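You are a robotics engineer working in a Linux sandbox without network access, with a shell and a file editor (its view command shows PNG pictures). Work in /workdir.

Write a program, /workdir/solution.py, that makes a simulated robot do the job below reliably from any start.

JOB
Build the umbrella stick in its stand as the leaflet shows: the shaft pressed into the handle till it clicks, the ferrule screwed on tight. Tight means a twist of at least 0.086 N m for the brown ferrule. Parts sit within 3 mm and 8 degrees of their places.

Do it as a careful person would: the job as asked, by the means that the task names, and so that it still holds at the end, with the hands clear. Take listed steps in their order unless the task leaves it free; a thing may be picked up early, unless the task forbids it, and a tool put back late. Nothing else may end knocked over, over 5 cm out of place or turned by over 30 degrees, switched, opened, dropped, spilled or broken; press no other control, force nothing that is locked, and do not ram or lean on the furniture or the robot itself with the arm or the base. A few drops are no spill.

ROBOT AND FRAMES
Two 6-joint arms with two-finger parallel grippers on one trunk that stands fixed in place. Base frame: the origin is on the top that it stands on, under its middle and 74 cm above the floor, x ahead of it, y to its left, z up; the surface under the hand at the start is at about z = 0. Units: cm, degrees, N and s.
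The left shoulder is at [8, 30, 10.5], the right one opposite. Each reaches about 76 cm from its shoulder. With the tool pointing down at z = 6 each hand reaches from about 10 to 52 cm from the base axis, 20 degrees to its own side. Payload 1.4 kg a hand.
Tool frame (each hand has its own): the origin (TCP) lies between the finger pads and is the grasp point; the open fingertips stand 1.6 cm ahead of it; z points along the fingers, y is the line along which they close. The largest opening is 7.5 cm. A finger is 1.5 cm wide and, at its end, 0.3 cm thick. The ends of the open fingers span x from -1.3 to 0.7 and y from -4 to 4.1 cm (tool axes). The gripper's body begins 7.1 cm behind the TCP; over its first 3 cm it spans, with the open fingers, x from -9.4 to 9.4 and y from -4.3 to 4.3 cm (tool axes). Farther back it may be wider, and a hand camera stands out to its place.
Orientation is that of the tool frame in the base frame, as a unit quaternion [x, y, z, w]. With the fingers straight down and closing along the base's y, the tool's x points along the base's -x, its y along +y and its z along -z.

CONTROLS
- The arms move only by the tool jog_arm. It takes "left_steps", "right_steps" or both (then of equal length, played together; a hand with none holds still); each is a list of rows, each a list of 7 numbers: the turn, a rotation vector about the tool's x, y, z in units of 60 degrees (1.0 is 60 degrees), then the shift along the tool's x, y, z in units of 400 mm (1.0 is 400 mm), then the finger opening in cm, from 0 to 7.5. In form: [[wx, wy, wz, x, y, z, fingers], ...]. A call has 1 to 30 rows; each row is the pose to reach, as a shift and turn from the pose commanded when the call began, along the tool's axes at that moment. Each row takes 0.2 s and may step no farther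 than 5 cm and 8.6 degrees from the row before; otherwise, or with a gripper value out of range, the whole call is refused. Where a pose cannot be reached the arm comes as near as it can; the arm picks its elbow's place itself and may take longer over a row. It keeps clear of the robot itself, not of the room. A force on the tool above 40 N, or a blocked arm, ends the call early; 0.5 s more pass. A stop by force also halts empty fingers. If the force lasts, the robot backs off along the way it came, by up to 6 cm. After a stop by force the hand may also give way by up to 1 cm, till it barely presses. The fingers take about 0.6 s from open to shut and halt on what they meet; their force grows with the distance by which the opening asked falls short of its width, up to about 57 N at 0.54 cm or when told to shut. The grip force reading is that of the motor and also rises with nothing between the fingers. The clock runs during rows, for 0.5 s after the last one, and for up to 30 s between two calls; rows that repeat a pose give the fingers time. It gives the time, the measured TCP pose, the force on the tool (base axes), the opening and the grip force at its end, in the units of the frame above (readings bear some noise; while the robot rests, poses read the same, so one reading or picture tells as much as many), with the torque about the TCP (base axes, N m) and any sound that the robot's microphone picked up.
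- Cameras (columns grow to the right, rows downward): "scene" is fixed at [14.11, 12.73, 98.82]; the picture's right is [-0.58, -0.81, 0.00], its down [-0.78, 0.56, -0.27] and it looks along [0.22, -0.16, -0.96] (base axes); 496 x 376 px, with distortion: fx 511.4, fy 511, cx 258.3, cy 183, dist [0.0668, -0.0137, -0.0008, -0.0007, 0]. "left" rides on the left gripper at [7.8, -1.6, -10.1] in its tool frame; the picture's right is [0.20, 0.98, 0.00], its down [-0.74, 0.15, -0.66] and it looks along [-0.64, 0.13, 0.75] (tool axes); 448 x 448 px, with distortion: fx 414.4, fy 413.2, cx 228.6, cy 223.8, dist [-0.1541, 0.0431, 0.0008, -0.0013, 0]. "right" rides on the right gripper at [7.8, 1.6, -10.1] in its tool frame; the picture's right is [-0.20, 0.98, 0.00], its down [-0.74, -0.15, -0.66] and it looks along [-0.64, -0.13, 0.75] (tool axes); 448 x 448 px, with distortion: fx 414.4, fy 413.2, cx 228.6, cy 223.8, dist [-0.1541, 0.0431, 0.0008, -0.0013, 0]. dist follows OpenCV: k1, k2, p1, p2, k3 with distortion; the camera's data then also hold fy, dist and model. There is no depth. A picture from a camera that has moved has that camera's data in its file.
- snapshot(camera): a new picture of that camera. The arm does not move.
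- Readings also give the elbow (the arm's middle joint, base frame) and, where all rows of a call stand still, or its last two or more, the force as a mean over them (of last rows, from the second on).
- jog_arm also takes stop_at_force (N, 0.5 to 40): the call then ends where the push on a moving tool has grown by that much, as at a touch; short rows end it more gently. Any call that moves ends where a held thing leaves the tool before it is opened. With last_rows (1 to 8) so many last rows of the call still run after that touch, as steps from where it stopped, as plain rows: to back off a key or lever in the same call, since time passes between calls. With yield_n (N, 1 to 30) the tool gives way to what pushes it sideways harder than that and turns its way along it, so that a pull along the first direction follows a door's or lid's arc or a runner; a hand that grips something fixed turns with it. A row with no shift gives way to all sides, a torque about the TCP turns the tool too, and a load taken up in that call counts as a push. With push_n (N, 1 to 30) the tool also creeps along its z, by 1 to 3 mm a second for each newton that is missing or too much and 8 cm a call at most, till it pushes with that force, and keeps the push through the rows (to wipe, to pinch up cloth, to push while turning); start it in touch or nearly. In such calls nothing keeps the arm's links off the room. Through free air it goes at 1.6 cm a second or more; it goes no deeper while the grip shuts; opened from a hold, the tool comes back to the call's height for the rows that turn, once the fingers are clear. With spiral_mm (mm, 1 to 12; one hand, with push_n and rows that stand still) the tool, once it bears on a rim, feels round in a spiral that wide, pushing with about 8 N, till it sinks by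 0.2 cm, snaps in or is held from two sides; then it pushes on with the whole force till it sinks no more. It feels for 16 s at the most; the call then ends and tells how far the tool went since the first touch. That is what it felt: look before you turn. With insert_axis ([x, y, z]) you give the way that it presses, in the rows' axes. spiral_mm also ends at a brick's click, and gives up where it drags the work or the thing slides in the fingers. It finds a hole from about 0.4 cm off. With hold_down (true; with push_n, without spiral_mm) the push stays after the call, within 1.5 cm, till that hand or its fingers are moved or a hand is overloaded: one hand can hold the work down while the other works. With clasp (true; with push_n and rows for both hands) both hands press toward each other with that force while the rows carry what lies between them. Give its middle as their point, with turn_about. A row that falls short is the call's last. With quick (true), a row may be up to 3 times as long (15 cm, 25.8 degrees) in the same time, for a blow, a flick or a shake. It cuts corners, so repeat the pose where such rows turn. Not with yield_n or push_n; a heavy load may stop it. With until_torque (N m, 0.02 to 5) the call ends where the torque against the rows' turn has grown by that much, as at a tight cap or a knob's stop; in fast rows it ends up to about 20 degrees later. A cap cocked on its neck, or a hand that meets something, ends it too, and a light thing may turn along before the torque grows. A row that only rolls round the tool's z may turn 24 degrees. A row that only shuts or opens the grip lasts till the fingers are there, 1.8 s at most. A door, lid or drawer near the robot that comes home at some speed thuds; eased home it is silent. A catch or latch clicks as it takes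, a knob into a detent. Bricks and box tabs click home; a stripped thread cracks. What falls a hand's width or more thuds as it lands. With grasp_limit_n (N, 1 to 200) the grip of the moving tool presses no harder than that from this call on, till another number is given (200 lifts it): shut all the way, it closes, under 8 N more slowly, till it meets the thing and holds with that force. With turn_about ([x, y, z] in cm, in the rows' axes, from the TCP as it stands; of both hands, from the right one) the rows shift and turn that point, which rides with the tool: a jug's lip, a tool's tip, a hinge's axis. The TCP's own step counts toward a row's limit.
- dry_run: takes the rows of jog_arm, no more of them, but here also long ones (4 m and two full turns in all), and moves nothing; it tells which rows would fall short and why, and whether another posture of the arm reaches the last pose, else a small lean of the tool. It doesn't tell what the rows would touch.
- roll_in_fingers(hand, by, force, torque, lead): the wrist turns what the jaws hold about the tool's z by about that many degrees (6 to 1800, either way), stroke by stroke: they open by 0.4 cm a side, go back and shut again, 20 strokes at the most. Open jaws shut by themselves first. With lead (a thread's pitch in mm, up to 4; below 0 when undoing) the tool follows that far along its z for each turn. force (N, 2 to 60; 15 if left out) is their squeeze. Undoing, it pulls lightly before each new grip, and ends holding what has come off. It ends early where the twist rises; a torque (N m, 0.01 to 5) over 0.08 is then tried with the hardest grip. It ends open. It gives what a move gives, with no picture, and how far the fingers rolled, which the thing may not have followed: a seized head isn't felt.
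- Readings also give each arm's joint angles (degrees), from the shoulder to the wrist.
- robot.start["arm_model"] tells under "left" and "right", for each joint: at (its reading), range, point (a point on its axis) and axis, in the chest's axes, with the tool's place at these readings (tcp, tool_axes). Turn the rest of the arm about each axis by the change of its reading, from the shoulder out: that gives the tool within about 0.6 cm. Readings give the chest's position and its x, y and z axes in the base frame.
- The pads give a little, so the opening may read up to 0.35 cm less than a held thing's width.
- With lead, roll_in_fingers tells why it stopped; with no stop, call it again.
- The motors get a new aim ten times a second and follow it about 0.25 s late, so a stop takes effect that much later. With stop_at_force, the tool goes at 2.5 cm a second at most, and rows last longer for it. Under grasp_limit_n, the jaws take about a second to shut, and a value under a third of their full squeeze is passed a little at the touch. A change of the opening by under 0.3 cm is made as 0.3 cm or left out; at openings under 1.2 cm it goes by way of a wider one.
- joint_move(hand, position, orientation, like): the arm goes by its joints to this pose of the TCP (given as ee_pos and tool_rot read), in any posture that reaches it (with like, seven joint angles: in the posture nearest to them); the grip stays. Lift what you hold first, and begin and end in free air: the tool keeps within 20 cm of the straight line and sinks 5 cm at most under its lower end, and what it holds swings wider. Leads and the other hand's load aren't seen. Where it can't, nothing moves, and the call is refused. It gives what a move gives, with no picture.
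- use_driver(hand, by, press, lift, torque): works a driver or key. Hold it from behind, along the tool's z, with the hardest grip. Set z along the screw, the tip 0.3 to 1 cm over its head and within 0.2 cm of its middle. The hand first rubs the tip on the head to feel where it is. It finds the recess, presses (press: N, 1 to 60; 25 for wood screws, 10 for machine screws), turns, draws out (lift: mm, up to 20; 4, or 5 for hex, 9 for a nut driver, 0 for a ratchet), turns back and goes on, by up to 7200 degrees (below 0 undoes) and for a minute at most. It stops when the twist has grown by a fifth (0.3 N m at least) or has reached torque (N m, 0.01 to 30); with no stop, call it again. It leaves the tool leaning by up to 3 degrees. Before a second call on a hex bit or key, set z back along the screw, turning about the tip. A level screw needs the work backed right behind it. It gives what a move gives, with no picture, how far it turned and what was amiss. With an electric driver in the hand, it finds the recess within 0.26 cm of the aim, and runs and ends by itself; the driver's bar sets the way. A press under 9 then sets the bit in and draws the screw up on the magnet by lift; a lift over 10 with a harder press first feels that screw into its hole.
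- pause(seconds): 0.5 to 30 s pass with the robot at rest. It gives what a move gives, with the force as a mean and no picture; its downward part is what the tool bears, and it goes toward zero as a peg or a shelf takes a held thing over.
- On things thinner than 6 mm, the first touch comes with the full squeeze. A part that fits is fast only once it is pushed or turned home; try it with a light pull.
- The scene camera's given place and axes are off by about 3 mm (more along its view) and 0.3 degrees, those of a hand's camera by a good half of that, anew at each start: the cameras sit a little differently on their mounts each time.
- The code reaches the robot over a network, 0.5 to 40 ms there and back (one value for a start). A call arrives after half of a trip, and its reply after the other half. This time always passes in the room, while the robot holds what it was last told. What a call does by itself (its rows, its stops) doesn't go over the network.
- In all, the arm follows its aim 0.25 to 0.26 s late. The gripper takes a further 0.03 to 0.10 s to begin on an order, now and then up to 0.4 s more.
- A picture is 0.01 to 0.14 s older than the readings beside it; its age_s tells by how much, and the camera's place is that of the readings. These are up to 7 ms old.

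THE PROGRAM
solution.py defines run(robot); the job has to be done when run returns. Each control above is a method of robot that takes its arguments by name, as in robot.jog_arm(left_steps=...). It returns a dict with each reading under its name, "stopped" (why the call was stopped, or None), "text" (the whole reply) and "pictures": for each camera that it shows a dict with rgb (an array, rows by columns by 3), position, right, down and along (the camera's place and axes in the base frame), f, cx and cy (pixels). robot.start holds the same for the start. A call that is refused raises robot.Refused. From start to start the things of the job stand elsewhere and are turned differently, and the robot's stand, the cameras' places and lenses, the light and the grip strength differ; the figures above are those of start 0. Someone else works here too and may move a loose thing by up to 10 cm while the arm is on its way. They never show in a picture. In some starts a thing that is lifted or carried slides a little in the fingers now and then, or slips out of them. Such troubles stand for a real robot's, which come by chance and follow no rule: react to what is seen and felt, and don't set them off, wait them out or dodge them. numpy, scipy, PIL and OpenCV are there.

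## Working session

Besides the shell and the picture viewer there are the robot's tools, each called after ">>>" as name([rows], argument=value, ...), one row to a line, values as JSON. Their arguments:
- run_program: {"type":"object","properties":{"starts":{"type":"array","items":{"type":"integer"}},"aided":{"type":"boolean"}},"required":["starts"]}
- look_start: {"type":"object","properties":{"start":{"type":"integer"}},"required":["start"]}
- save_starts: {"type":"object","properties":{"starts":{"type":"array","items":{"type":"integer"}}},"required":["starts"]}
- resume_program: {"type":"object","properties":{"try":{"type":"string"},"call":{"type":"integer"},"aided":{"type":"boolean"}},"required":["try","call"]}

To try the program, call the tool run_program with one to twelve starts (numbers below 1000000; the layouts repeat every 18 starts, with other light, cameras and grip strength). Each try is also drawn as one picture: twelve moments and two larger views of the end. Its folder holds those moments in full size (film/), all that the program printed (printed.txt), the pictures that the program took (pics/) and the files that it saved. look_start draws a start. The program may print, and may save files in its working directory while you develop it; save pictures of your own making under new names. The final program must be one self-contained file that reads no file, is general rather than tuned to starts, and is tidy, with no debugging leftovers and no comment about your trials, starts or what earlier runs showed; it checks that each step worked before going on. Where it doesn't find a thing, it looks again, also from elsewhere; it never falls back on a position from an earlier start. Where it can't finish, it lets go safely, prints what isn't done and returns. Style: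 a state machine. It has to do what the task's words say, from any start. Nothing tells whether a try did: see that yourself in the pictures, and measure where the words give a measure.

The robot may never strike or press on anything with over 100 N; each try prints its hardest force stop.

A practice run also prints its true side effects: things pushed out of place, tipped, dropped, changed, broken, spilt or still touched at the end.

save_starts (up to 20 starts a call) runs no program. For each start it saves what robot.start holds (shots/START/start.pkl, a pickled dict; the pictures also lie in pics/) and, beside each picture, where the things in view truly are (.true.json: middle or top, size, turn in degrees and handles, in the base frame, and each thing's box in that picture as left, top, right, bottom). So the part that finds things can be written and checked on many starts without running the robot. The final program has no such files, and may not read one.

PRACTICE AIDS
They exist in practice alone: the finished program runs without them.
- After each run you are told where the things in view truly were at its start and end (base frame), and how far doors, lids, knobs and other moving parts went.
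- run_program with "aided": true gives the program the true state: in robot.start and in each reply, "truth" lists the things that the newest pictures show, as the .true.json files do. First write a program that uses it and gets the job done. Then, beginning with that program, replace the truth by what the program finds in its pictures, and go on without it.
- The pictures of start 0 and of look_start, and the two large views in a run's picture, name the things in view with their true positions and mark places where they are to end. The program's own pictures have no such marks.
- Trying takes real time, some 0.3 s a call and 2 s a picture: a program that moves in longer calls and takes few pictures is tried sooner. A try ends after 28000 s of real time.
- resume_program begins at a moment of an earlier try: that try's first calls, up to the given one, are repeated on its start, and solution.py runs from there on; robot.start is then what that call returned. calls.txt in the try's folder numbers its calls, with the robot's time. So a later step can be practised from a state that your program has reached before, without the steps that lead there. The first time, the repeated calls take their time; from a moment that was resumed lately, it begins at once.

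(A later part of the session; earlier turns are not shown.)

```bash
cd /workdir; cat src/i_job.py
```

```text
# ---------------------------------------------------------------------------------- the job

State = enum.Enum("State", "WAKE SURVEY NEXT FIND PICK SET_ASIDE SEAT INSERT PRESS THREAD SCREW CHECK RECOVER FINISH")
MOUNTING = {"handle": State.SEAT, "shaft": State.INSERT}
TIGHT = 0.086               # N m that the ferrule needs
TWIST_MARGIN = 0.035        # N m by which the measured twist has to pass that
PATIENCE = 6                # troubles that are put up with for one part


class Job:
    """The state machine. Each state is the method of its name and returns the state that follows."""

    def __init__(self, robot):
        self.rig = Rig(robot)
        self.bench = Bench(self.rig)
        self.planner = Planner(self.rig, self.bench)
        self.todo, self.name = list(PARTS), None
        self.arm, self.direct = self.rig.right, True
        self.target, self.joined = None, False
        self.troubles, self.set_asides, self.doubts = collections.Counter(), collections.Counter(), []

    def work(self, state=State.WAKE):
        while state is not None:
            self.rig.log("==", state.name, self.name)  #DBG
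            self.rig.tag = f"{state.name} {self.name}"  #DBG
            if hasattr(self.rig, "calls"): _checkpoint(self, state)  #DBG
            if STOP_AFTER and STOP_AFTER == (state.name, self.name): return  #DBG
            try:
                state = getattr(self, state.name.lower())()
            except (Trouble, ArithmeticError, LookupError, ValueError, cv2.error) as trouble:
                self.rig.log("TROUBLE", trouble, "" if isinstance(trouble, Trouble) else __import__("traceback").format_exc())  #DBG
                print(f"{(self.name or 'survey').capitalize()}: {trouble}.")
                self.troubles[self.name] += 1
                state = State.RECOVER if self.troubles[self.name] <= PATIENCE else State.FINISH

    # -- getting to know the table

    def wake(self):
        """Lifts both hands straight up, clear of anything that may stand near them, and finds the stand."""
        for arm in self.rig.arms:
            x, y, z = arm.tool[:3, 3]
            path = [arm.chain.motors(pose([x, y, h], leaning(0, np.interp(h, [13, 16, 25], [0, 14, 40]))), -3)
                    for h in np.linspace(z + 1, 25, 12)]
            if z < 20 and lean_of(arm.tool) < 10:
                self.rig.follow(arm, [q for q in path if q is not None], 1.5)
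                self.rig.regain(arm)
        self.rig.obstacles["shaft"] = [prism(pose([35, 0, 0]), (20, 34), top=18.6)]
        self.bench.overview()
        self.bench.find_fixtures()
        return State.SURVEY

    def survey(self):
        """Calibrates the arms and finds every part."""
        self.bench.calibrate()
        if not self.bench.find_holder():
            raise Trouble("the shaft is not to be seen")
        for name in SEARCH_ORDER:
            self.bench.find(name, self.bench.scenes)
        self.bench.find_clutter()
        return State.NEXT

    def next(self):
        """Chooses the next part; first comes any that lies so that the stick would bar the way to it."""
        if not self.todo:
            return State.FINISH
        self.name, self.direct, self.joined = self.todo[0], True, False
        for name in self.todo[2:] if "shaft" in self.todo else ():
            thing = self.bench.things.get(name)
            if thing and tilt_of(thing) > 20 and not self.set_asides[name] and not self.planner.will_be_free(thing):
                self.set_asides[name] += 1
                if self.planner.grasp(thing, False):
                    self.name, self.direct = name, False
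                    break
        return State.PICK if self.name in self.bench.things else State.FIND

    def find(self):
        """Looks for a part that is not where it was: from above first, then with the hands' cameras."""
        bench, name = self.bench, self.name
        bench.overview()
        bench.follow_boards()
        bench.forget(name)
        if not (name == "shaft" and bench.find_holder() or bench.find(name, bench.scenes) or bench.sweep(name)):
            raise Trouble("it is not to be seen")
        bench.find_clutter()
        return State.PICK

    # -- taking a part and putting it down

    def glance(self, arm, thing, reach):
        """Corrects a resting part's bearing from one picture. Returns whether it still lies where it was seen."""
        view, screens = self.rig.snapshot(arm), self.bench.screens(thing.name, middle_of(thing))
        before, camera, tilt = thing.place, view.pose, 1.0 if tilt_of(thing) > 3 else 1e-3
        score = locate([view], thing, (reach, reach, reach), screens)[0]
        fit([view], {thing: [1e-3, 1e-3, 1e-3, tilt, tilt, 3], view: [1e-3, 1e-3, 1e-3, 0.4, 0.4, 0.4]}, screens)
        shift = carry(camera @ inverse(view.pose), middle_of(thing)) - carry(before, thing.shape.middle)
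        shift -= unit(middle_of(thing) - view.eye) * (shift @ unit(middle_of(thing) - view.eye))
        self.rig.log("glance", _record("glance", [view], [thing]), round(score, 2), shift, turn_of(thing.place[:3, :3] @ before[:3, :3].T), _truth(self.rig, thing.name))  #DBG
        thing.place = moved(thing.place, carry(before, thing.shape.middle) + shift - middle_of(thing))
        return score > 0.25 and norm(shift) < reach

    def make_room(self, thing):
        """Turns to the nearest loose neighbour of a part that no hand can get at."""
        near = [(norm(middle_of(other) - middle_of(thing)), name) for name, other in self.bench.things.items()
                if name in self.todo and name not in (thing.name, "shaft", *DISCS) and self.set_asides[name] < 2]
        for distance, name in sorted(near):
            if distance < 12 and self.planner.grasp(self.bench.things[name], False):
                self.set_asides[name] += 1
                self.name, self.direct = name, False
                return State.PICK
        self.bench.forget(thing.name)
        raise Trouble("no hand can get at it")

    def pick(self):
        """Takes the part: so that it can be mounted if that can be done, or else so as to set it aside."""
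        rig, name = self.rig, self.name
        thing, part = self.bench.things[name], PARTS[name]
        grasp, self.joined = self.planner.grasp(thing, self.direct), False
        if grasp is None and self.direct:
            grasp, self.direct = self.planner.grasp(thing, False), False
        if grasp is None:
            return self.make_room(thing)
        arm = self.arm = grasp.arm
        rig.log("grasp", arm.hand, self.direct, "lean %.0f world %.0f az %.0f open %.1f" % (lean_of(grasp.hold), lean_of(thing.place @ grasp.hold), azimuth_of(thing.place @ grasp.hold), grasp.opening), thing.place[:3, 3])  #DBG
        self.bench.park(rig.other(arm))
        arm.grip = OPEN
        rig.travel(arm, arm.chain.motors(moved(thing.place @ grasp.hold, grasp.rise), 0.5))
        for share, reach in ((0.7, 0.6), (0.35, 0.5)):
            rig.slide(arm, moved(thing.place @ grasp.hold, share * grasp.rise), 0.8)
            if not self.glance(arm, thing, reach):
                raise Trouble("it is no longer where it was")
            arm.grip = grasp.opening
        goal = thing.place @ grasp.hold
        rig.slide(arm, goal, 0.5)
        rig.settle(arm, goal, TIP, (0.12, 0.1, 1.5, 2.0), tries=5)
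        if self.bench.lies_flat(thing):
            self.sink(0.45, arm.tool[:3, 3])
        rig.squeeze(arm, part.squeeze)
        rig.log("gripped", arm.opening, STATES[-1][1][arm.hand][4])  #DBG
        if abs(arm.opening - part.width + 0.1) > 0.5:
            raise Trouble("the fingers did not close on it")
        held = arm.load = Thing(name, inverse(arm.tool) @ thing.place, arm)
        axis = held.place[:3, 2]
        held.place = moved(held.place, rotation=swing(axis, axis * [1, 0, 1]), about=carry(held.place, UP * part.grip))
        held.place[1, 3] = 0
        self.bench.forget(name)
        rig.slide(arm, moved(arm.tool, 5.0 * UP), 0.6)
        view = rig.snapshot(arm)  #DBG
        rig.log("lifted", _record("lifted", [view], [held]), arm.opening, round(locate([view], held.at(held.place), (0.4, 0.2, 0.4))[0], 2), _truth(rig, name))  #DBG
        self.check_hold()
        return MOUNTING.get(name, State.THREAD) if self.direct else State.SET_ASIDE

    def check_hold(self):
        if self.arm.opening < max(PARTS[self.name].width - 0.9, 0.35):
            self.arm.load = None
            raise Trouble("it slipped out of the fingers")

    def let_go(self, spare=1.4):
        """Opens the fingers and draws the hand away: backward from the stand, upward from the table."""
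        rig, arm = self.rig, self.arm
        rig.set_grip(arm, min(OPEN, PARTS[self.name].width + spare))
        arm.load, tool = None, arm.tool
        at_stand = norm((tool - self.bench.things["stand"].place)[:2, 3]) < 3.5
        away = -5 * unit(np.cross(tool[:3, 1], UP)) + 0.5 * UP if at_stand else 4.5 * UP - 2 * tool[:3, 2]
        if rig.straight(arm, moved(tool, away)) is not None:
            rig.slide(arm, moved(tool, away), 0.8)

    def put_down(self):
        """Sets the held part on a free spot of the table, and returns that spot."""
        rig, arm = self.rig, self.arm
        place = self.planner.resting_place(arm)
        goal = place @ inverse(arm.load.place)
        rig.log("resting place", place[:3, 3], place[:3, 2], lean_of(goal))  #DBG
        self.bench.park(rig.other(arm))
        self.bench.mind_clutter(place[:3, 3])
        rig.travel(arm, arm.chain.motors(moved(goal, 6 * UP), 0.5))
        self.check_hold()
        rig.slide(arm, moved(goal, 0.8 * UP), 0.6)
        rig.slide(arm, moved(goal, -0.2 * UP), 0.3, learn=False)
        self.let_go()
        self.bench.note(self.name, Thing(self.name, place))
        return middle_of(self.bench.things[self.name])

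    def set_aside(self):
        """Puts the part where it is easier to take, and looks at how it has come to rest."""
        bench, name = self.bench, self.name
        self.set_asides[name] += 1
        if self.set_asides[name] > PATIENCE:
            return State.FINISH
        point = self.put_down()
        bench.views, bench.tried = [], []
        score, thing = bench.verify(name, point, True)
        if score < 0.35:
            raise Trouble("it did not stay where it was put")
        bench.note(name, thing)
        return State.NEXT

    # -- bringing a part to the stand

    def mounted(self):
        """The things that are in the stand, each where it belongs."""
        stand = self.bench.things["stand"].place
        return [Thing(name, stand @ pose(UP * part.seat)) for name, part in PARTS.items() if name not in self.todo]

    def built(self):
        """What the next part goes into or onto, as one thing with the stand's frame."""
        stand, names = self.bench.things["stand"], [thing.name for thing in self.mounted()]
        if not names:
            return stand.at(stand.place)
        names = [name for name in names[1:] if name != "spring"] or names
        lofts = [loft + UP * PARTS[name].seat for name in names for loft in SHAPES[name].lofts]
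        return Thing(names[0], stand.place, shape=Shape(*lofts))

    def foot(self):
        return (self.arm.tool @ self.arm.load.place)[:3, 3]

    def height(self):
        """How high the held part's foot is in the stand."""
        return carry(inverse(self.target.place), self.foot())[2]

    def mate(self, level, offset=(0, 0, 0)):
        """The tool pose that has the held part in line with the target, its foot at a level."""
        held, target = self.arm.load, self.target.place
        now = (self.arm.tool @ held.place)[:3, :3]
        rotation = swing(now[:, 2], target[:3, 2]) @ now
        if self.name == "handle":
            rotation = spin(2, wrap(heading(target[:3, 0]) - heading(rotation[:, 0]), 90)) @ rotation
        return pose(carry(target, UP * level) + offset, rotation) @ inverse(held.place)

    def bring(self, level):
        """Carries the part over the stand, and sets the other hand's camera to watch it meet its target at a level."""
        rig, arm, helper = self.rig, self.arm, self.rig.other(self.arm)
        self.target, hold = self.built(), inverse(arm.load.place)
        self.bench.mind_clutter(self.target.place[:3, 3])
        stance = self.planner.stance(arm, self.name, hold)
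        if stance is None:
            self.direct = False
            raise Trouble("it sits in the fingers so that it cannot be brought to the stand")
        rig.travel(arm, arm.chain.motors(moved(stance, UP * (level + 2.2)) @ hold, 0.5))
        working = arm.chain.motors(moved(stance, UP * level) @ hold, 0.5)
        bearing, point = azimuth_of(stance @ hold) - 90 * arm.chain.side, stance[:3, 3] + UP * (level + 0.5)
        helper.grip = OPEN
        rig.travel(helper, self.bench.vantage(helper, point, bearing, 50 if level > 10 else 38, 20, working)[1])
        self.check_hold()
        self.measure(0.8)
        rig.slide(arm, self.mate(level + 0.6), 0.5)

    def measure(self, reach=0.0):
        """Finds the held part and its target in both hands' pictures; the part may have slid or turned in the fingers."""
        rig, held, target = self.rig, self.arm.load, self.target
        self.check_hold()
        views = [rig.snapshot(self.arm), rig.snapshot(rig.other(self.arm))]
        before = held.place, target.place  #DBG
        seen = locate(views, target, (reach, reach, reach / 2), [held])[0] if reach else 1.0
        near, options = 0.45 if reach > 0.5 else 0.2, []
        for weight, tilt, span in [(1, 0, near), (0.88, 0, 1.0)] + [(0.8, tilt, 1.0) for tilt in (-10, 10, -20, 20, -30, 30)]:
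            option = held.at(moved(held.place, rotation=spin(1, tilt), about=np.zeros(3)))
            options.append((weight * locate(views, option, (span, 0.12, span), [target])[0], tilt, option.place))
            if options[0][0] > SURE:
                break
        score, tilt, held.place = max(options, key=lambda option: option[0])
        turning = 4.0 if tilt else 0.3 if self.name == "spring" else 1.3
        support = fit(views, {held: [0.12, 0.05, 0.12, 0.5, turning, 1.0], target: [0.15, 0.15, 0.1, 0.4, 0.4, 1.0], views[1]: 2 * VIEW_DOUBT})
        rig.log("measure", _record("measure", views, [held, target]), "%.2f/%.2f/%.2f" % (options[0][0], score, seen), "held", held.place[:3, 3] - before[0][:3, 3], turn_of(held.place[:3, :3] @ before[0][:3, :3].T)[1].round(1), "target", carry(target.place, UP * self.height()) - carry(before[1], UP * self.height()), (target.place[:2, 2] * 57.3).round(1), np.array([v[0] for v in support.values()]).round(1),  #DBG
                "rel", carry(inverse(target.place), self.foot()), "tilt %.1f" % angle_between((self.arm.tool @ held.place)[:3, 2], target.place[:3, 2]), _truth(rig, held.name))  #DBG

    def course(self, point):
        """How a point of the hand moves for each cm that it rises by the shoulder alone."""
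        way = self.arm.chain.twists(self.arm.links, point)[:3, 1]
        return way / way[2]

    def line_up(self, level, gap, play, offset):
        """Brings the foot to a gap over a level, so that sinking by the shoulder alone takes it into its target."""
        arm = self.arm
        within = np.array([play, 0.6 * gap, 1.3, 1.5 if self.name == "handle" else 10])
        for attempt in range(5):
            self.measure(0.4 if attempt == 0 else 0.0)
            course, foot = self.course(self.foot()), arm.load.place[:3, 3]
            goal = self.mate(level, offset + gap * course)
            if self.rig.settle(arm, goal, foot, within * (1.3 + 0.15 * attempt), course, 0) <= 1:
                return
            self.rig.settle(arm, goal, foot, within, course, 8)

    def sink(self, depth, point):
        """Lowers a point of the hand by the shoulder alone, which moves it straighter than all joints together do."""
        arm = self.arm
        q = arm.q  #DBG
        aims, slope = np.tile(arm.q + arm.rest, (6, 1)), arm.chain.twists(arm.links, point)[2, 1]
        aims[:, 1] = arm.q[1] + arm.lag[1, 1] - depth / slope * np.array([0.3, 0.55, 0.8, 1, 1, 1])
        self.rig.send(arm, aims)
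        self.rig.log("sank", round(depth, 2), "dq", arm.q - q, arm.force)  #DBG

    def enter(self, level, play, tries=6):
        """Gets the part's foot past an edge at a level; when it catches, lifts it and aims anew, a little beside."""
        for attempt in range(tries):
            offset = 0.5 * play * min(attempt, 4) * spin(2, 137 * attempt)[:, 0]
            self.line_up(level, 0.45 if self.name in ("shaft", "spring") else 0.33, play, offset)
            upright = self.target.place
            self.sink(self.height() - level + 0.85, self.foot())
            self.measure(0.4)
            height, beside = self.height(), norm(carry(inverse(self.target.place), self.foot())[:2])
            self.target.place = upright
            self.rig.log("enter", attempt, "depth %.2f beside %.2f" % (level - height, beside))  #DBG
            if height < level - 0.35 and beside < 0.45:
                self.joined = True
                return True
            self.rig.slide(self.arm, self.mate(level + 0.55), 0.3, learn=False)
        return False

    def lower(self, level):
        """Leads the part down along its target step by step; where it binds, sets it straight, and stops if that is no help."""
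        binds = 0
        while self.height() > level + 0.35 and binds < 3:
            start, upright = self.height(), self.target.place
            goal = max(level, start - 1.8)
            self.rig.slide(self.arm, self.mate(goal), 0.4, learn=False)
            self.rig.log("lowered", "%.2f for %.2f" % (self.height(), goal), carry(inverse(upright), self.foot())[:2])  #DBG
            if self.height() > goal + min(0.6, 0.6 * (start - goal)):
                binds += 1
                self.measure(0.6)
                self.target.place = upright
                self.rig.slide(self.arm, self.mate(self.height() + 0.2), 0.3, learn=False)

    # -- mounting

    def seat(self):
        """Sets the handle into the stand's socket."""
        self.bring(SOCKET_RIM)
        if not self.enter(SOCKET_RIM, 0.08):
            raise Trouble("it does not go into the socket")
        self.lower(PARTS["handle"].seat - 0.1)
        self.let_go()
        return State.CHECK

    def insert(self):
        """Stands the shaft in the handle's hole."""
        self.bring(HANDLE_TOP)
        if not self.enter(HANDLE_TOP, 0.05):
            raise Trouble("it does not go into the handle")
        self.lower(PARTS["shaft"].seat + 0.1)
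        self.rig.set_grip(self.arm, 3.0)
        self.arm.load = None
        return State.PRESS

    def press(self):
        """Takes the shaft higher up with the hand nearly upright, and presses it straight down till it clicks."""
        rig, arm, base = self.rig, self.arm, self.target.place[:3, 3]
        azimuth = heading(base - arm.chain.base)
        tools = [pose(base + UP * z - leaning(azimuth, lean) @ (0, 0, 0.3), leaning(azimuth, lean))
                 for z, lean in ((12.3, 55), (14.8, 40), (14.8, 28), (14.0, 15))]
        for tool in tools[:-1]:
            rig.slide(arm, tool, 1.0)
        rig.heard = ""
        for strongest in (24, 30, 36):
            rig.slide(arm, tools[-1], 1.0)
            rig.settle(arm, tools[-1], within=(0.12, 0.3, 1.0, 3.0), tries=5)
            rig.squeeze(arm, 200)
            if arm.opening < 0.4:
                raise Trouble("it does not stand in the handle")
            q, top = arm.q, arm.tool[2, 3]
            per_newton = -deg(arm.chain.twists(arm.links, base + 5 * UP)[2]) / 100 / STIFFNESS
            for force in np.linspace(6, strongest, 6):
                aim = q + arm.rest + per_newton * force
                rig.send(arm, [(arm.aim + aim) / 2, aim, aim])
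                rig.log("press", force, (top - arm.tool[2, 3]).round(2), arm.force)  #DBG
                if rig.clicked() or arm.tool[2, 3] < top - 1.0:
                    break
            rig.send(arm, np.linspace(arm.aim, arm.q + arm.rest, 5)[1:])
            rig.set_grip(arm, 3.0)
            if rig.clicked():
                break
        else:
            self.doubts.append("the shaft gave no click")
        for tool in tools[-2:0:-1]:
            rig.slide(arm, tool, 1.0)
        self.let_go(2.2)
        return State.CHECK

    def thread(self):
        """Puts a part over the shaft's tip and leads it down as far as the hand can follow."""
        part = PARTS[self.name]
        self.bring(SHAFT_TIP)
        if not self.enter(SHAFT_TIP, 0.05 if part.seat > SHAFT_STEP else 0.07):
            raise Trouble("it does not go over the tip")
        if self.name == "ferrule":
            self.rig.set_grip(self.arm, 3.2)
            self.arm.load = None
            return State.SCREW
        if part.seat < SHAFT_STEP:
            self.lower(SHAFT_STEP + 0.6)
        if part.seat > SHAFT_STEP or self.enter(SHAFT_STEP, 0.04, 4):
            self.lower(max(part.seat + 0.8, SHAFT_TIP - 9.6 - part.grip))
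        self.let_go()
        return State.CHECK

    def swing_round(self, azimuth, speed, sink=0.0):
        """Swings the hand about the stick's axis, to an azimuth that counts from the line to its shoulder."""
        arm, centre = self.arm, carry(self.target.place, UP * (PARTS["ferrule"].seat + 0.1 - sink))
        radial = heading(centre - arm.chain.base)
        now = wrap(azimuth_of(arm.tool) - radial)
        path = [arm.chain.motors(pose(centre) @ hold_on("ferrule", radial + a, 40), 0)
                for a in np.linspace(now, azimuth, int(abs(azimuth - now) / 5) + 2)[1:]]
        if any(q is None for q in path):
            raise Trouble("the hand cannot swing round the stick")
        self.rig.follow(arm, path, speed, learn=False)
        return arm.torque[2] + np.cross(arm.tool[:3, 3] - centre, arm.force)[2] / 100

    def stroke(self, squeeze):
        """Turns the ferrule on by a quarter, unless it slips in the fingers. Returns the mean torque that was read."""
        self.swing_round(45, 3.2)
        self.rig.squeeze(self.arm, squeeze)
        if self.arm.opening < 1.0:
            raise Trouble("it is not on the tip")
        torques = [self.swing_round(azimuth, 2.5) for azimuth in (10, -10, -30, -45)]
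        self.rig.snapshot(self.arm)  #DBG
        self.rig.log("stroke", squeeze, np.array(torques), np.mean(torques).round(3), STATES[-1][1][self.arm.hand][4], _truth(self.rig, "ferrule"), _truth(self.rig, "shaft"))  #DBG
        self.rig.set_grip(self.arm, 3.2)
        return np.mean(torques)

    def screw(self):
        """Screws the ferrule on. The fingers are the torque limiter, and the twist is what they bear beyond free running."""
        rig, arm = self.rig, self.arm
        self.bench.park(rig.other(arm))
        self.swing_round(0, 1.0)
        free = np.mean([self.stroke(8) for _ in range(12)])
        squeeze, twists = 36, [0.0]
        while min(twists[-2:]) < TIGHT + TWIST_MARGIN and len(twists) < 24:
            twists.append(self.stroke(squeeze) - free)
            if 0.05 < min(twists[-2:]) and twists[-1] < TIGHT + TWIST_MARGIN:
                squeeze = min(squeeze + 6, 66)
        print(f"Ferrule: twist {np.mean(twists[-2:]):.2f} N m.")
        rig.log("twists", np.array(twists))  #DBG
        if np.mean(twists[-2:]) < TIGHT:
            self.doubts.append("the ferrule did not come tight")
        self.swing_round(-8, 3.2)
        rig.squeeze(arm, 12)
        self.swing_round(4, 0.8, 0.3)
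        rig.snapshot(arm), rig.log("turned back", _truth(rig, "ferrule"), _truth(rig, "shaft"))  #DBG
        self.let_go()
        return State.CHECK

    # -- checking and recovering

    def spot_on_stand(self, views):
        """The part where pictures show it on the stand's axis, or None."""
        seat, options = PARTS[self.name].seat, []
        highest = {"handle": SOCKET_RIM, "shaft": HANDLE_TOP}.get(self.name, SHAFT_TIP)
        for level in np.arange(seat, highest + 0.3, 0.9):
            thing = Thing(self.name, self.target.place @ pose(UP * level))
            score = locate(views, thing, (0.3, 0.3, 0.35 if level == seat else 0.5), [self.target])[0]
            options.append((score * (1.0 if level == seat else 0.7), thing))
        self.rig.log("on stand", np.array([o[0] for o in options]), _record("check", views, [options[0][1], self.target]), _truth(self.rig, self.name), _truth(self.rig, "handle"))  #DBG
        score, thing = max(options, key=lambda option: option[0])
        return thing if score > 0.27 else None

    def check(self):
        """Looks whether the part has reached its seat; one that hangs higher up is taken off and put on again."""
        rig, bench, seat = self.rig, self.bench, PARTS[self.name].seat
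        point = carry(self.target.place, UP * seat + SHAPES[self.name].middle)
        views = [rig.snapshot(arm) for arm in rig.arms]
        thing, bench.views, bench.tried = self.spot_on_stand(views), [], []
        if thing is None or carry(inverse(self.target.place), thing.place[:3, 3])[2] > seat + 0.5:
            if bench.look(point, 24, 35) + bench.look(point, 24, 35):
                thing = self.spot_on_stand(bench.views)
        self.joined = False
        if thing is None:
            raise Trouble("it is not on the stand")
        if carry(inverse(self.target.place), thing.place[:3, 3])[2] > seat + 0.5:
            bench.note(self.name, thing)
            self.troubles[self.name] += 1
            return State.PICK if self.troubles[self.name] <= PATIENCE else State.FINISH
        self.todo.remove(self.name)
        rig.obstacles["stick"] = [p for thing in self.mounted() for p in footprint(thing)]
        return State.NEXT

    def recover(self):
        """Gets the hand free after a trouble, and chooses how to go on."""
        arm = self.arm
        if self.name is None:
            return State.WAKE
        if arm.load is not None:
            self.check_hold()
        if arm.load is None or self.joined:
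            self.let_go()
            return State.CHECK if self.joined else State.FIND
        if self.rig.straight(arm, moved(arm.tool, 2 * UP)) is not None:
            self.rig.slide(arm, moved(arm.tool, 2 * UP), 0.5)
        again = self.direct and (self.troubles[self.name] % 2 or self.name in ("shaft", *DISCS))
        return MOUNTING.get(self.name, State.THREAD) if again else State.SET_ASIDE

    def finish(self):
        """Lets go of whatever is held, takes the hands away, and says what is not done."""
        steps = [self.let_go if self.joined else self.put_down] * (self.arm.load is not None)
        steps += [functools.partial(self.rig.set_grip, self.arm, OPEN)] * (self.arm.grip < 1)
        for step in steps + [functools.partial(self.bench.park, arm) for arm in self.rig.arms]:
            try:
                step()
            except (Trouble, ArithmeticError, LookupError, ValueError) as trouble:
                print(f"Clearing the hands: {trouble}.")
        undone = [f"the {name} is not on the stick" for name in self.todo] + self.doubts
        print(f"Not done: {'; '.join(undone)}." if undone else "The umbrella stick is built.")


def run(robot):
    # DBG-BEGIN
    try:
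        if RESUME:
            job, state = _resume(robot, RESUME)
            return job.work(state)
        return Job(robot).work()
    finally:
        _dump(robot)
    # DBG-END
    Job(robot).work()
```

```bash
cd /workdir; cat src/c_motion.py src/d_calib.py
```

```text
# ------------------------------------------------------------------------------ arms in motion

OPEN = 7.5
TRAVEL_FLOOR = 6.0
FRICTION = np.array([0.35, 1.0, 0.85, 1.0, 0.65, 0.7])        # degrees that a moving joint trails its aim
STIFFNESS = np.array([1.4, 1.4, 1.4, 0.16, 0.16, 0.16])       # N m per degree between aim and joint
BREAKAWAY = np.array([0.55, 1.45, 1.2, 1.3, 0.9, 1.05])       # smallest pulse that moves a resting joint

FINGER_BALLS = np.array([(x, radius, z, radius) for z, radius, xs in (
    (1.38, 0.22, (-0.35, 0.1, 0.5)), (0.7, 0.27, (-0.9, -0.25, 0.45)), (0.0, 0.33, (-1.5, -0.6, 0.4)),
    (-1.0, 0.5, (-2.3, -1.0, 0.25)), (-2.2, 0.7, (-3.2, -1.6, 0.0)), (-3.6, 0.95, (-4.4, -2.3, -0.2)),
    (-5.8, 1.3, (-8.3, -6.3, -4.3, -2.3, -0.5))) for x in xs])
BODY_BALLS = np.array(
    [(x, y, -8.0, 1.25) for x in (-8.6, -6.5, -4.4, -2.3, -0.3) for y in (-3.2, -1.1, 1.1, 3.2)]
    + [(-4.4, 0, z, 3.2) for z in (-11, -14, -17, -20)] + [(-8.3, 0, -9.8, 1.7), (-8.4, 0, -16.6, 3.4)])
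CAMERA_BALLS = np.array([(x, 0.2 * x, -12 + 0.08 * x, 0.8) for x in (0, 1.7, 3.4, 5.1, 6.8)]
                        + [(8.7, 1.8, -11.1, 1.6)])


class Arm:
    """What is known of one arm: its readings, its aim, its friction and what it holds."""

    def __init__(self, hand, start):
        self.hand = hand
        self.chain, self.nominal = Chain(hand, start), Chain(hand, start)
        self.slack = np.zeros(6)
        self.lag = np.array([-FRICTION, FRICTION])
        self.pulse = np.array([BREAKAWAY, BREAKAWAY])
        self.grip = OPEN
        self.load = None
        self.q = None
        self.read(start)
        self.aim = self.q.copy()
        self.mount = inverse(self.nominal.frames(self.q)[0]) @ View(start["pictures"][hand]).pose

    def read(self, reply):
        """Takes the motor angles from a reply, sharpened by the finer readings of the tool's pose."""
        q = np.delete(np.array(reply[self.hand + "_joint angles"], float), 2)
        tool = self.nominal.frames(q)[0]
        rotation = Rotation.from_quat(reply[self.hand + "_tool_rot"]).as_matrix()
        miss = np.r_[reply[self.hand + "_ee_pos"] - tool[:3, 3], turn_of(rotation @ tool[:3, :3].T), np.zeros(6)]
        weight = 1 / np.repeat([0.008, 0.06, 0.035, 0.035], 3)
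        system = np.vstack([self.nominal.twists(q, tool[:3, 3]), np.eye(6)])
        q += np.linalg.lstsq(system * weight[:, None], miss * weight, rcond=None)[0]
        if self.q is not None:
            self.slack = np.clip(self.slack - (q - self.q), -PLAY, PLAY)
        self.q = q
        self.opening = reply[self.hand + "_grip_width"]
        self.force, self.torque = (np.array(reply[self.hand + key], float) for key in ("_force", "_torque"))

    @property
    def links(self):
        return self.chain.links(self.q) + self.slack

    @property
    def tool(self):
        return self.chain.frames(self.links)[0]

    @property
    def rest(self):
        """The aim, relative to the joints, at which friction holds them best."""
        return self.lag.mean(0)

    def rows(self, aims, grips):
        start = inverse(self.chain.frames(self.aim)[0])
        steps = [start @ tool for tool in self.chain.frames(np.array(aims))[0]]
        return [[*map(float, turn_of(s[:3, :3]) / 60), *map(float, s[:3, 3] / 40), float(grip)]
                for s, grip in zip(steps, grips)]

    def balls(self, motors, opening=None, load=True):
        """Centres (n, m, 3) and radii (m) of balls that cover the arm; the finger balls come first."""
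        motors = np.atleast_2d(motors)
        tools, p, _ = self.chain.frames(motors + self.chain.links(motors[0]) - motors[0])
        finger = FINGER_BALLS + [0, (self.opening if opening is None else opening) / 2, 0, 0]
        local = [finger, finger * [1, -1, 1, 1], BODY_BALLS, CAMERA_BALLS * [1, self.chain.side, 1, 1]]
        if load and self.load is not None:
            covering = self.load.shape.balls
            local.append(np.c_[carry(self.load.place, covering[:, :3]), covering[:, 3]])
        local = np.vstack(local)
        centres = local[:, :3] @ tools[:, :3, :3].transpose(0, 2, 1) + tools[:, None, :3, 3]
        links = [p[:, j] + share * (p[:, j + 1] - p[:, j]) for j in (1, 2) for share in (0.25, 0.5, 0.75, 1.0)]
        return np.concatenate([centres, np.stack(links, 1)], 1), np.r_[local[:, 3], 4.5, 4.5, 4.5, 6, 4.5, 4.5, 4.5, 4.5]


def prism(place, half=(0.0, 0.0), radius=0.0, top=0.0):
    """An upright obstacle: a rectangle with rounded corners that reaches up to a height."""
    return [place[0, 3], place[1, 3], *unit(place[:2, 0] + 1e-9), *half, radius, top]


def prism_distance(points, prisms):
    """Distances (..., k) of points from upright obstacles; below zero inside."""
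    x, y, c, s, half_x, half_y, radius, top = np.asarray(prisms, float).T
    dx, dy = points[..., :1] - x, points[..., 1:2] - y
    u, v = abs(c * dx + s * dy) - half_x, abs(c * dy - s * dx) - half_y
    side = np.hypot(np.maximum(u, 0), np.maximum(v, 0)) + np.minimum(np.maximum(u, v), 0) - radius
    over = points[..., 2:] - top
    return np.hypot(np.maximum(side, 0), np.maximum(over, 0)) + np.minimum(np.maximum(side, over), 0)


class Rig:
    """Both arms, moved through a room whose obstacles are known."""

    def __init__(self, robot):
        self.robot = robot
        self.left, self.right = self.arms = [Arm(hand, robot.start) for hand in ("left", "right")]
        self.obstacles = {"robot": [prism(pose(), radius=6, top=8), prism(pose(), radius=3, top=100)]
                          + [prism(pose(arm.chain.base), radius=5.0, top=15) for arm in self.arms]
                          + [prism(pose(arm.chain.base), (3.8, 10), top=0.6) for arm in self.arms]}
        self.wall, self.scene_error = None, np.eye(4)
        self.heard, self.tints = "", {}
        self.random = np.random.default_rng(0)

    def other(self, arm):
        return self.right if arm is self.left else self.left

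    # -- talking to the robot

    def take(self, reply):
        for arm in self.arms:
            arm.read(reply)
        self.heard += " ".join(line for line in reply["text"].splitlines() if "sound" in line or "heard" in line)
        self.note(reply)  #DBG
        return reply

    def send(self, arm, aims, grips=None, **options):
        """Plays a list of motor aims, one row each."""
        grips = [arm.grip] * len(aims) if grips is None else grips
        rows = []
        for before, aim, grip in zip([arm.aim, *aims], aims, grips):
            a, b = arm.chain.frames([before, aim])[0]
            pieces = int(max(norm(b[:3, 3] - a[:3, 3]) / 4.7, norm(turn_of(b[:3, :3] @ a[:3, :3].T)) / 8.2)) + 1
            rows += [(between, grip) for between in np.linspace(before, aim, pieces + 1)[1:]]
        aims, grips = zip(*rows)
        for first in range(0, len(aims), 30):
            part = slice(first, first + 30)
            try:
                reply = self.robot.jog_arm(**{arm.hand + "_steps": arm.rows(aims[part], grips[part])}, **options)
            except self.robot.Refused as refusal:
                raise Trouble(f"a move was refused: {refusal}")
            self.take(reply)
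            arm.aim, arm.grip = np.array(aims[part][-1]), grips[part][-1]
            AIMS[self.calls] = arm.hand, arm.aim.copy(), options  #DBG
            if reply["stopped"] or "out of reach" in reply["text"]:
                self.regain(arm)
                raise Trouble(f"a move ended early: {reply['stopped'] or 'out of reach'}")

    def regain(self, arm):
        """After a move that ended early, makes the aim known again by setting it to where the arm is."""
        arm.aim = arm.q.copy()
        tool = arm.nominal.frames(arm.aim)[0]
        try:
            self.take(self.robot.joint_move(hand=arm.hand, position=tool[:3, 3].tolist(),
                                            orientation=Rotation.from_matrix(tool[:3, :3]).as_quat().tolist()))
        except self.robot.Refused:
            pass

    def snapshot(self, arm=None):
        camera = arm.hand if arm else "scene"
        reply = self.robot.snapshot(camera=camera)
        self.truth = reply.get("truth")  #DBG
        picture = reply["pictures"][camera]
        view = View(picture)
        view.arm, view.tint = arm, self.tints.get(camera, view.tint)
        view.tools = {a.hand: a.tool for a in self.arms}
        view.openings = {a.hand: a.opening for a in self.arms}
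        if arm:
            view.motors, view.slack = arm.q.copy(), arm.slack.copy()
            view.pose = arm.tool @ arm.mount
        else:
            view.pose = self.scene_error @ view.pose
        self.keep(view, picture)  #DBG
        return view

    # -- moving against friction

    def follow(self, arm, path, speed=2.0, learn=True, **options):
        """Runs along a path of motor angles at `speed` cm a row, with the aim ahead by each joint's friction."""
        path = np.vstack([arm.q, path])
        dense = np.vstack([np.linspace(a, b, int(abs(b - a).max()) + 2) for a, b in zip(path, path[1:])])
        changes = np.diff(arm.chain.frames(dense)[0], axis=0)
        steps = np.max([norm(changes[:, :3, 3], axis=1), 0.55 * deg(norm(changes[:, :3, :3], axis=(1, 2))) / np.sqrt(2),
                        0.5 * norm(np.diff(dense, axis=0), axis=1)], 0)
        length = np.r_[0, np.cumsum(steps)]
        count = int(length[-1] / speed) + 3
        pace = np.minimum(np.minimum(np.arange(count), np.arange(count)[::-1] * 0.7) + 0.6, 2.0)
        while length[-1] * pace.max() / pace.sum() > speed * 1.1:
            pace = np.insert(pace, pace.argmax(), pace.max())
        marks = np.r_[0, np.cumsum(pace)] / pace.sum() * length[-1]
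        points = np.array([np.interp(marks, length, joint) for joint in dense.T]).T
        drift, aims, furthest = np.zeros(6), [], points[0]
        for point in points[1:]:
            drift = np.where(abs(point - furthest) > 0.12, np.sign(point - furthest), drift)
            furthest = np.where((point - furthest) * drift > 0, point, furthest)
            aims.append(point + np.select([drift < 0, drift > 0], arm.lag, arm.rest))
        self.send(arm, aims + aims[-1:], **options)
        if learn:
            for j in np.flatnonzero(abs(points[-1] - points[max(-6, -len(points))]) > 1.0):
                way = int(drift[j] > 0)
                trailing = np.clip((arm.aim[j] - arm.q[j]) * drift[j], -0.3, 2.0) * drift[j]
                arm.lag[way, j] += 0.25 * (trailing - arm.lag[way, j])

    def straight(self, arm, goal, start=None):
        """Motor angles along the straight line to a tool pose, or None if some lie out of reach."""
        start = arm.chain.tool(arm.q) if start is None else start
        count = int(max(norm(goal[:3, 3] - start[:3, 3]), norm(turn_of(goal[:3, :3] @ start[:3, :3].T)) / 5)) + 1
        path = [arm.chain.motors(blend(start, goal, (k + 1) / count), 0.3) for k in range(count)]
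        return None if any(q is None for q in path) else np.array(path)

    def slide(self, arm, goal, speed=0.8, **options):
        path = self.straight(arm, goal)
        if path is None:
            raise Trouble("a straight move is out of reach")
        self.follow(arm, path, speed, **options)

    def nudge(self, arm, change):
        """Moves resting joints by fractions of a degree: a short pulse of the aim breaks them loose."""
        way, joints = (change > 0).astype(int), np.arange(6)
        size, before, slack = np.minimum(abs(change), 0.6), arm.q, arm.slack
        kick = np.sign(change) * (arm.pulse[way, joints] + 1.3 * size)
        landing = before + arm.rest + change
        self.send(arm, [np.where(size > 0, landing + kick - np.sign(change) * size, landing), landing])
        gone = (arm.q - before) * np.sign(change)
        arm.slack = np.where(abs(arm.q - before) > 0.15, -0.3 * PLAY * np.sign(arm.q - before), slack)
        NUDGES.append((arm.hand, before, change, kick, arm.rest, arm.q - before))  #DBG
        adjust = np.select([gone < 0.35 * abs(change), gone > 1.5 * abs(change) + 0.05], [0.14, -0.2], 0.0)
        arm.pulse[way, joints] = np.clip(arm.pulse[way, joints] + adjust * (size > 0), 0.4 * BREAKAWAY, 1.8 * BREAKAWAY)

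    def settle(self, arm, goal, point=(0, 0, 0), within=(0.1, 0.1, 1.5, 2.0), course=UP, tries=12):
        """Nudges the tool until a point of it lies as at the goal pose. Returns the miss in tolerances.

        `within` allows a miss beside a course, in height, in tilt and in heading.
        """
        gauge = np.diag(1 / np.repeat(within, (2, 1, 2, 1)))
        gauge[:2, 2] = -course[:2] / course[2] / within[0]
        ease = np.array([0.12, 0.2, 0.25, 0.5, 0.6, 0.7])
        for attempt in range(tries + 1):
            tool = arm.tool
            miss = gauge @ np.r_[carry(goal, point) - carry(tool, point), turn_of(goal[:3, :3] @ tool[:3, :3].T)]
            worst = max(norm(miss[:2]), abs(miss[2]), norm(miss[3:5]), abs(miss[5]))
            if worst <= 1 or attempt == tries:
                self.log("settle", attempt, worst.round(1)) if worst > 1 or attempt > 7 else None  #DBG
                return worst
            system = gauge @ arm.chain.twists(arm.links, carry(tool, point))
            change = np.zeros(6)
            for count in range(1, 7):
                options = []
                for joints in map(list, itertools.combinations(range(6), count)):
                    a = system[:, joints]
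                    step = np.linalg.solve(a.T @ a + np.diag(0.01 / ease[joints] ** 2), a.T @ miss)
                    options.append((norm(miss - a @ step) + 0.1 * norm(step / ease[joints]), joints, step))
                cost, joints, step = min(options, key=lambda option: option[0])
                if norm(miss - system[:, joints] @ step) < 0.7 or count == 6:
                    change[joints] = step
                    break
            if abs(change).max() > 1.2:
                self.follow(arm, [arm.q + change], 0.5)
            else:
                self.nudge(arm, change)

    def set_grip(self, arm, opening, **options):
        self.send(arm, [arm.q + arm.rest] * 3, [opening] * 3, **options)

    def squeeze(self, arm, newtons):
        self.set_grip(arm, 0.0, grasp_limit_n=newtons)
        self.set_grip(arm, 0.0)

    def clicked(self):
        return "snap" in self.heard or "click" in self.heard

    # -- keeping clear

    def gaps(self, arm, motors, skip=(), opening=None, load=True, partner=None):
        """For each set of motor angles: the arm's smallest gap to anything else, and its height over the table."""
        centres, radii = arm.balls(motors, opening, load)
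        prisms = [p for name, group in self.obstacles.items() if name not in skip for p in group]
        reach = prism_distance(centres, prisms)
        reach[:, -8:, 2:4] = np.inf
        gaps = reach.min(-1)
        if self.wall is not None:
            frame, half_width = self.wall
            local = carry(inverse(frame), centres)
            gaps = np.minimum(gaps, np.maximum(local[..., 2], abs(local[..., 0]) - half_width))
        other = self.other(arm)
        theirs, their_radii = other.balls(other.q if partner is None else partner)
        squares = (centres ** 2).sum(-1)[..., None] + (theirs[0] ** 2).sum(-1) - 2 * centres @ theirs[0].T
        between = np.sqrt(np.maximum(squares, 0)) - radii[:, None] - their_radii
        wrist = arm.chain.frames(np.atleast_2d(motors))[1]
        unfolded = norm(wrist[:, 4] - wrist[:, 1], axis=1) - 17.5
        return (np.min([(gaps - radii).min(1), between.min((1, 2)) - 0.7, unfolded], 0),
                (centres[..., 2] - radii).min(1))

    def clearance(self, arm, motors, floor=0.0, **options):
        gaps, heights = self.gaps(arm, motors, **options)
        return min(gaps.min(), heights.min() - floor)

    def route(self, arm, goal, margin=2.0):
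        """A path of motor angles to the goal that keeps clear of everything, or None."""
        ends = np.array(self.gaps(arm, [arm.q, goal]))[..., None]

        def free(a, b):
            line = np.linspace(a, b, int(abs(b - a).max() / 1.5) + 2)
            away = np.array([abs(line - end).max(1) for end in (arm.q, goal)])
            need = np.minimum([[margin], [TRAVEL_FLOOR + margin]], (ends - 0.3 + [[[0.08]], [[0.15]]] * away).min(1))
            return np.all(np.array(self.gaps(arm, line)) >= need)

        if free(arm.q, goal):
            return [goal]
        low, high = arm.chain.low + 3, arm.chain.high - 3
        trees = [[[arm.q]], [[goal]]]
        for attempt in range(400):
            mine, theirs = trees[attempt % 2], trees[1 - attempt % 2]
            branch = mine[0 if attempt < 40 else self.random.integers(len(mine))]
            share = self.random.uniform(0, 0.6)
            point = branch[-1] + share * (theirs[0][0] - branch[-1])
            point += self.random.normal(size=6) * [10, 14, 14, 14, 4, 4] * self.random.uniform(0.4, 1.4) + [0, -10, 3, -3, 0, 0]
            point = np.clip(point, low, high)
            if not free(branch[-1], point):
                continue
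            mine.append(branch + [point])
            for end in sorted(theirs, key=lambda b: abs(b[-1] - point).max())[:3]:
                if free(point, end[-1]):
                    path = mine[-1] + end[::-1] if attempt % 2 == 0 else end + mine[-1][::-1]
                    for _ in range(3):
                        for k in range(1, len(path) - 1):
                            nearer = 0.65 * path[k] + 0.175 * (path[k - 1] + path[k + 1])
                            if free(path[k - 1], nearer) and free(nearer, path[k + 1]):
                                path[k] = nearer
                    return path[1:]
        return None

    def travel(self, arm, goal):
        """Goes through free air to a set of motor angles; if the robot refuses one way, takes a wider one."""
        for margin in (2.0, 3.5, 5.0):
            path = None if goal is None else self.route(arm, goal, margin) or self.route(arm, goal, 1.0)
            if path is None:
                break
            try:
                return self.follow(arm, path, 3.2) if abs(goal - arm.q).max() > 1 else None
            except Trouble as trouble:
                self.log("TRAVEL", trouble, np.array(path))  #DBG
                if "reach" not in str(trouble):
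                    raise
        raise Trouble("there is no free way for the arm")


# --------------------------------------------------------------------------- self-calibration

# Where the tool goes (x, y toward its own side, z) and how it is turned (azimuth inward, lean, bank, roll).
CALIBRATION_POSES = [(30, 20, 27, 35, 40, 0, 0), (40, 16, 26, 10, 45, 22, -10), (42, 4, 27, 5, 48, -15, 15),
                     (33, -3, 26, 10, 38, 10, 0), (36, 7, 15, 20, 20, -18, -12), (40, 12, 13, 40, 35, 15, 12),
                     (27, 3, 15, 5, 15, 0, 0), (26, 10, 22, 0, 30, -20, 0), (38, 0, 17, 35, 45, 0, -15)]


def calibration_tour(rig, arm):
    side, views = arm.chain.side, []
    for x, y, z, azimuth, lean, bank, roll in CALIBRATION_POSES:
        rotation = spin(2, side * azimuth) @ spin(0, side * bank) @ spin(1, 180 - lean) @ spin(2, side * roll)
        for lift in (0, 4, 8, 12):
            goal = arm.chain.motors(pose([x, -side * y, z + lift], rotation @ spin(1, -1.5 * lift)))
            if goal is not None and rig.clearance(arm, goal, TRAVEL_FLOOR) > 2:
                rig.travel(arm, goal)
                views.append(rig.snapshot(arm))
                break
    return views


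def match_views(views):
    """Pairs of rays that show the same spot, for each pair of views."""
    sift, found = cv2.SIFT_create(900, contrastThreshold=0.02, enable_precise_upscale=True), []
    for view in views:
        mask = np.full((view.height, view.width), 255, np.uint8)
        for quad in view.project(carry(view.tools[view.arm.hand], finger_quads(OPEN, 0.5)[:40])):
            cv2.fillConvexPoly(mask, quad.astype(np.int32), 0)
        mask[-view.height // 6:] = 0
        spots, marks = sift.detectAndCompute(cv2.cvtColor(view.rgb, cv2.COLOR_RGB2GRAY), mask)
        found.append((view.rays([spot.pt for spot in spots]), marks) if len(spots) > 20 else None)
    pairs = []
    for i, j in itertools.combinations(range(len(views)), 2):
        if found[i] is None or found[j] is None or norm(views[i].eye - views[j].eye) < 3:
            continue
        best = np.array([(a.queryIdx, a.trainIdx) for a, b in cv2.BFMatcher().knnMatch(found[i][1], found[j][1], k=2)
                         if a.distance < 0.7 * b.distance
                         and norm(found[i][0][a.queryIdx] - found[j][0][a.trainIdx]) > 0.01])
        if len(best) >= 15:
            a, b = found[i][0][best[:, 0]], found[j][0][best[:, 1]]
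            good = cv2.findEssentialMat(a[:, :2] / a[:, 2:], b[:, :2] / b[:, 2:], np.eye(3), cv2.RANSAC, 0.999, 0.0025)[1]
            if good is not None and good.sum() >= 12:
                pairs.append((i, j, a[good[:, 0] > 0], b[good[:, 0] > 0]))
    return pairs


def adjust_arms(arms, views, pairs):
    """Finds the joint offsets and camera mounts with which all matched rays meet. Returns the spots."""
    doubt = np.r_[np.tile(np.repeat([4.0, 0.17], 6), 2), np.tile(0.5 * PLAY + 0.01, len(views))]
    x, mounts = np.zeros(len(doubt)), [arm.mount for arm in arms]
    for step in range(16):
        for k, arm in enumerate(arms):
            own = x[12 * k:]
            arm.chain.offset, arm.mount = own[:6].copy(), moved(mounts[k], own[6:9], turn(own[9:12]))
        effects = np.zeros((len(views), 6, len(x)))
        for i, view in enumerate(views):
            k, jitter, chain = 12 * arms.index(view.arm), slice(24 + 6 * i, 30 + 6 * i), view.arm.chain
            links = chain.links(view.motors) + view.slack + x[jitter]
            tool = chain.frames(links)[0]
            view.pose, view.tools[view.arm.hand] = tool @ view.arm.mount, tool
            effects[i, :, k:k + 6] = effects[i, :, jitter] = chain.twists(links, view.eye)
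            effects[i, :3, k + 6:k + 9] = effects[i, 3:, k + 9:k + 12] = tool[:3, :3]
        normal, slope, spots = np.diag(doubt ** -2.0), x / doubt ** 2, []
        for i, j, a, b in pairs:
            a, b, base = a @ views[i].pose[:3, :3].T, b @ views[j].pose[:3, :3].T, views[j].eye - views[i].eye
            across, turn_a, turn_b = np.cross(a, b), np.cross(a, np.cross(b, base)), np.cross(b, np.cross(base, a))
            scale = views[i].focal[0] / np.sqrt((turn_a ** 2 + turn_b ** 2).sum(1))
            miss = across @ base * scale
            weight = 1 / (1 + (miss / max(0.5, 40 * 0.6 ** step)) ** 2)
            rows = np.c_[-across, rad(turn_a), across, rad(turn_b)] * scale[:, None]
            effect = np.vstack([effects[i], effects[j]])
            normal += effect.T @ (rows.T @ (rows * weight[:, None])) @ effect
            slope += effect.T @ (rows.T @ (miss * weight))
            depth = (np.cross(base, b) * across).sum(1) / (across ** 2).sum(1)
            spots.append((views[i].eye + a * depth[:, None])[(abs(miss) < 0.5) & (norm(across, axis=1) > 0.15)])
        x -= np.linalg.solve(normal, slope)
    return np.vstack(spots)


def level_arms(arms, views, fixtures):
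    """Tilts and lifts both arms' footing so that their cameras see the stand and the boards lie on the table."""
    seen, shift = [], np.zeros(3)
    for fixture in fixtures:
        expected, fixture.place = fixture.place[:3, 3], moved(fixture.place, shift)
        locate(views, fixture, (3.5, 3.5, 1.5) if not seen else (2, 2, 1.5))
        good = locate(views, fixture, (0.6, 0.6, 0.6))[1]
        shift = shift if seen else fixture.place[:3, 3] - expected
        if len(good) >= 2:
            fit(good, {fixture: [0.5, 0.5, 0.5, 1.5, 1.5, 3]}, spreads=(5, 4, 3, 2, 1.4, 1))
            seen.append(carry(fixture.place, oblong(*fixture.shape.points[:, :2].max(0), 0)))
    if not seen:
        raise Trouble("the hand cameras saw neither the stand nor a board")
    middle = np.vstack(seen).mean(0)
    normal = np.linalg.svd(np.vstack(seen) - middle)[2][2]
    change = moved(np.eye(4), -UP * middle[2], swing(normal * np.sign(normal[2]), UP), middle)
    for arm in arms:
        arm.chain.base, arm.chain.footing = carry(change, arm.chain.base), change[:3, :3] @ arm.chain.footing
    for view in views:
        view.pose, view.tools = change @ view.pose, {hand: change @ tool for hand, tool in view.tools.items()}
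    for fixture in fixtures:
        place = change @ fixture.place
        fixture.place = pose(place[:3, 3] * [1, 1, 0], spin(2, heading(place[:3, 0])))
    return change


def find_leaflet(spots, random):
    """The frame of the leaflet's face (z toward the robot, x level) and half its width, or None."""
    spots = spots[(spots[:, 2] > 3) & (spots[:, 0] > 42) & (spots[:, 0] < 80)]
    if len(spots) < 100:
        return None
    trios = spots[random.integers(len(spots), size=(150, 3))]
    normals = unit(np.cross(trios[:, 1] - trios[:, 0], trios[:, 2] - trios[:, 0]))
    near = (abs(spots @ normals.T - np.sum(trios[:, 0] * normals, 1)) < 0.4) & (norm(normals, axis=1) > 0.5)
    face = spots[near[:, near.sum(0).argmax()]]
    normal = np.linalg.svd(face - face.mean(0), full_matrices=False)[2][2]
    normal *= -np.sign(normal[0])
    level = unit(np.cross(UP, normal))
    low, high = np.percentile((face - face.mean(0)) @ level, [0.3, 99.7])
    return pose(face.mean(0) + level * (low + high) / 2, np.c_[level, np.cross(normal, level), normal]), (high - low) / 2 + 5
```

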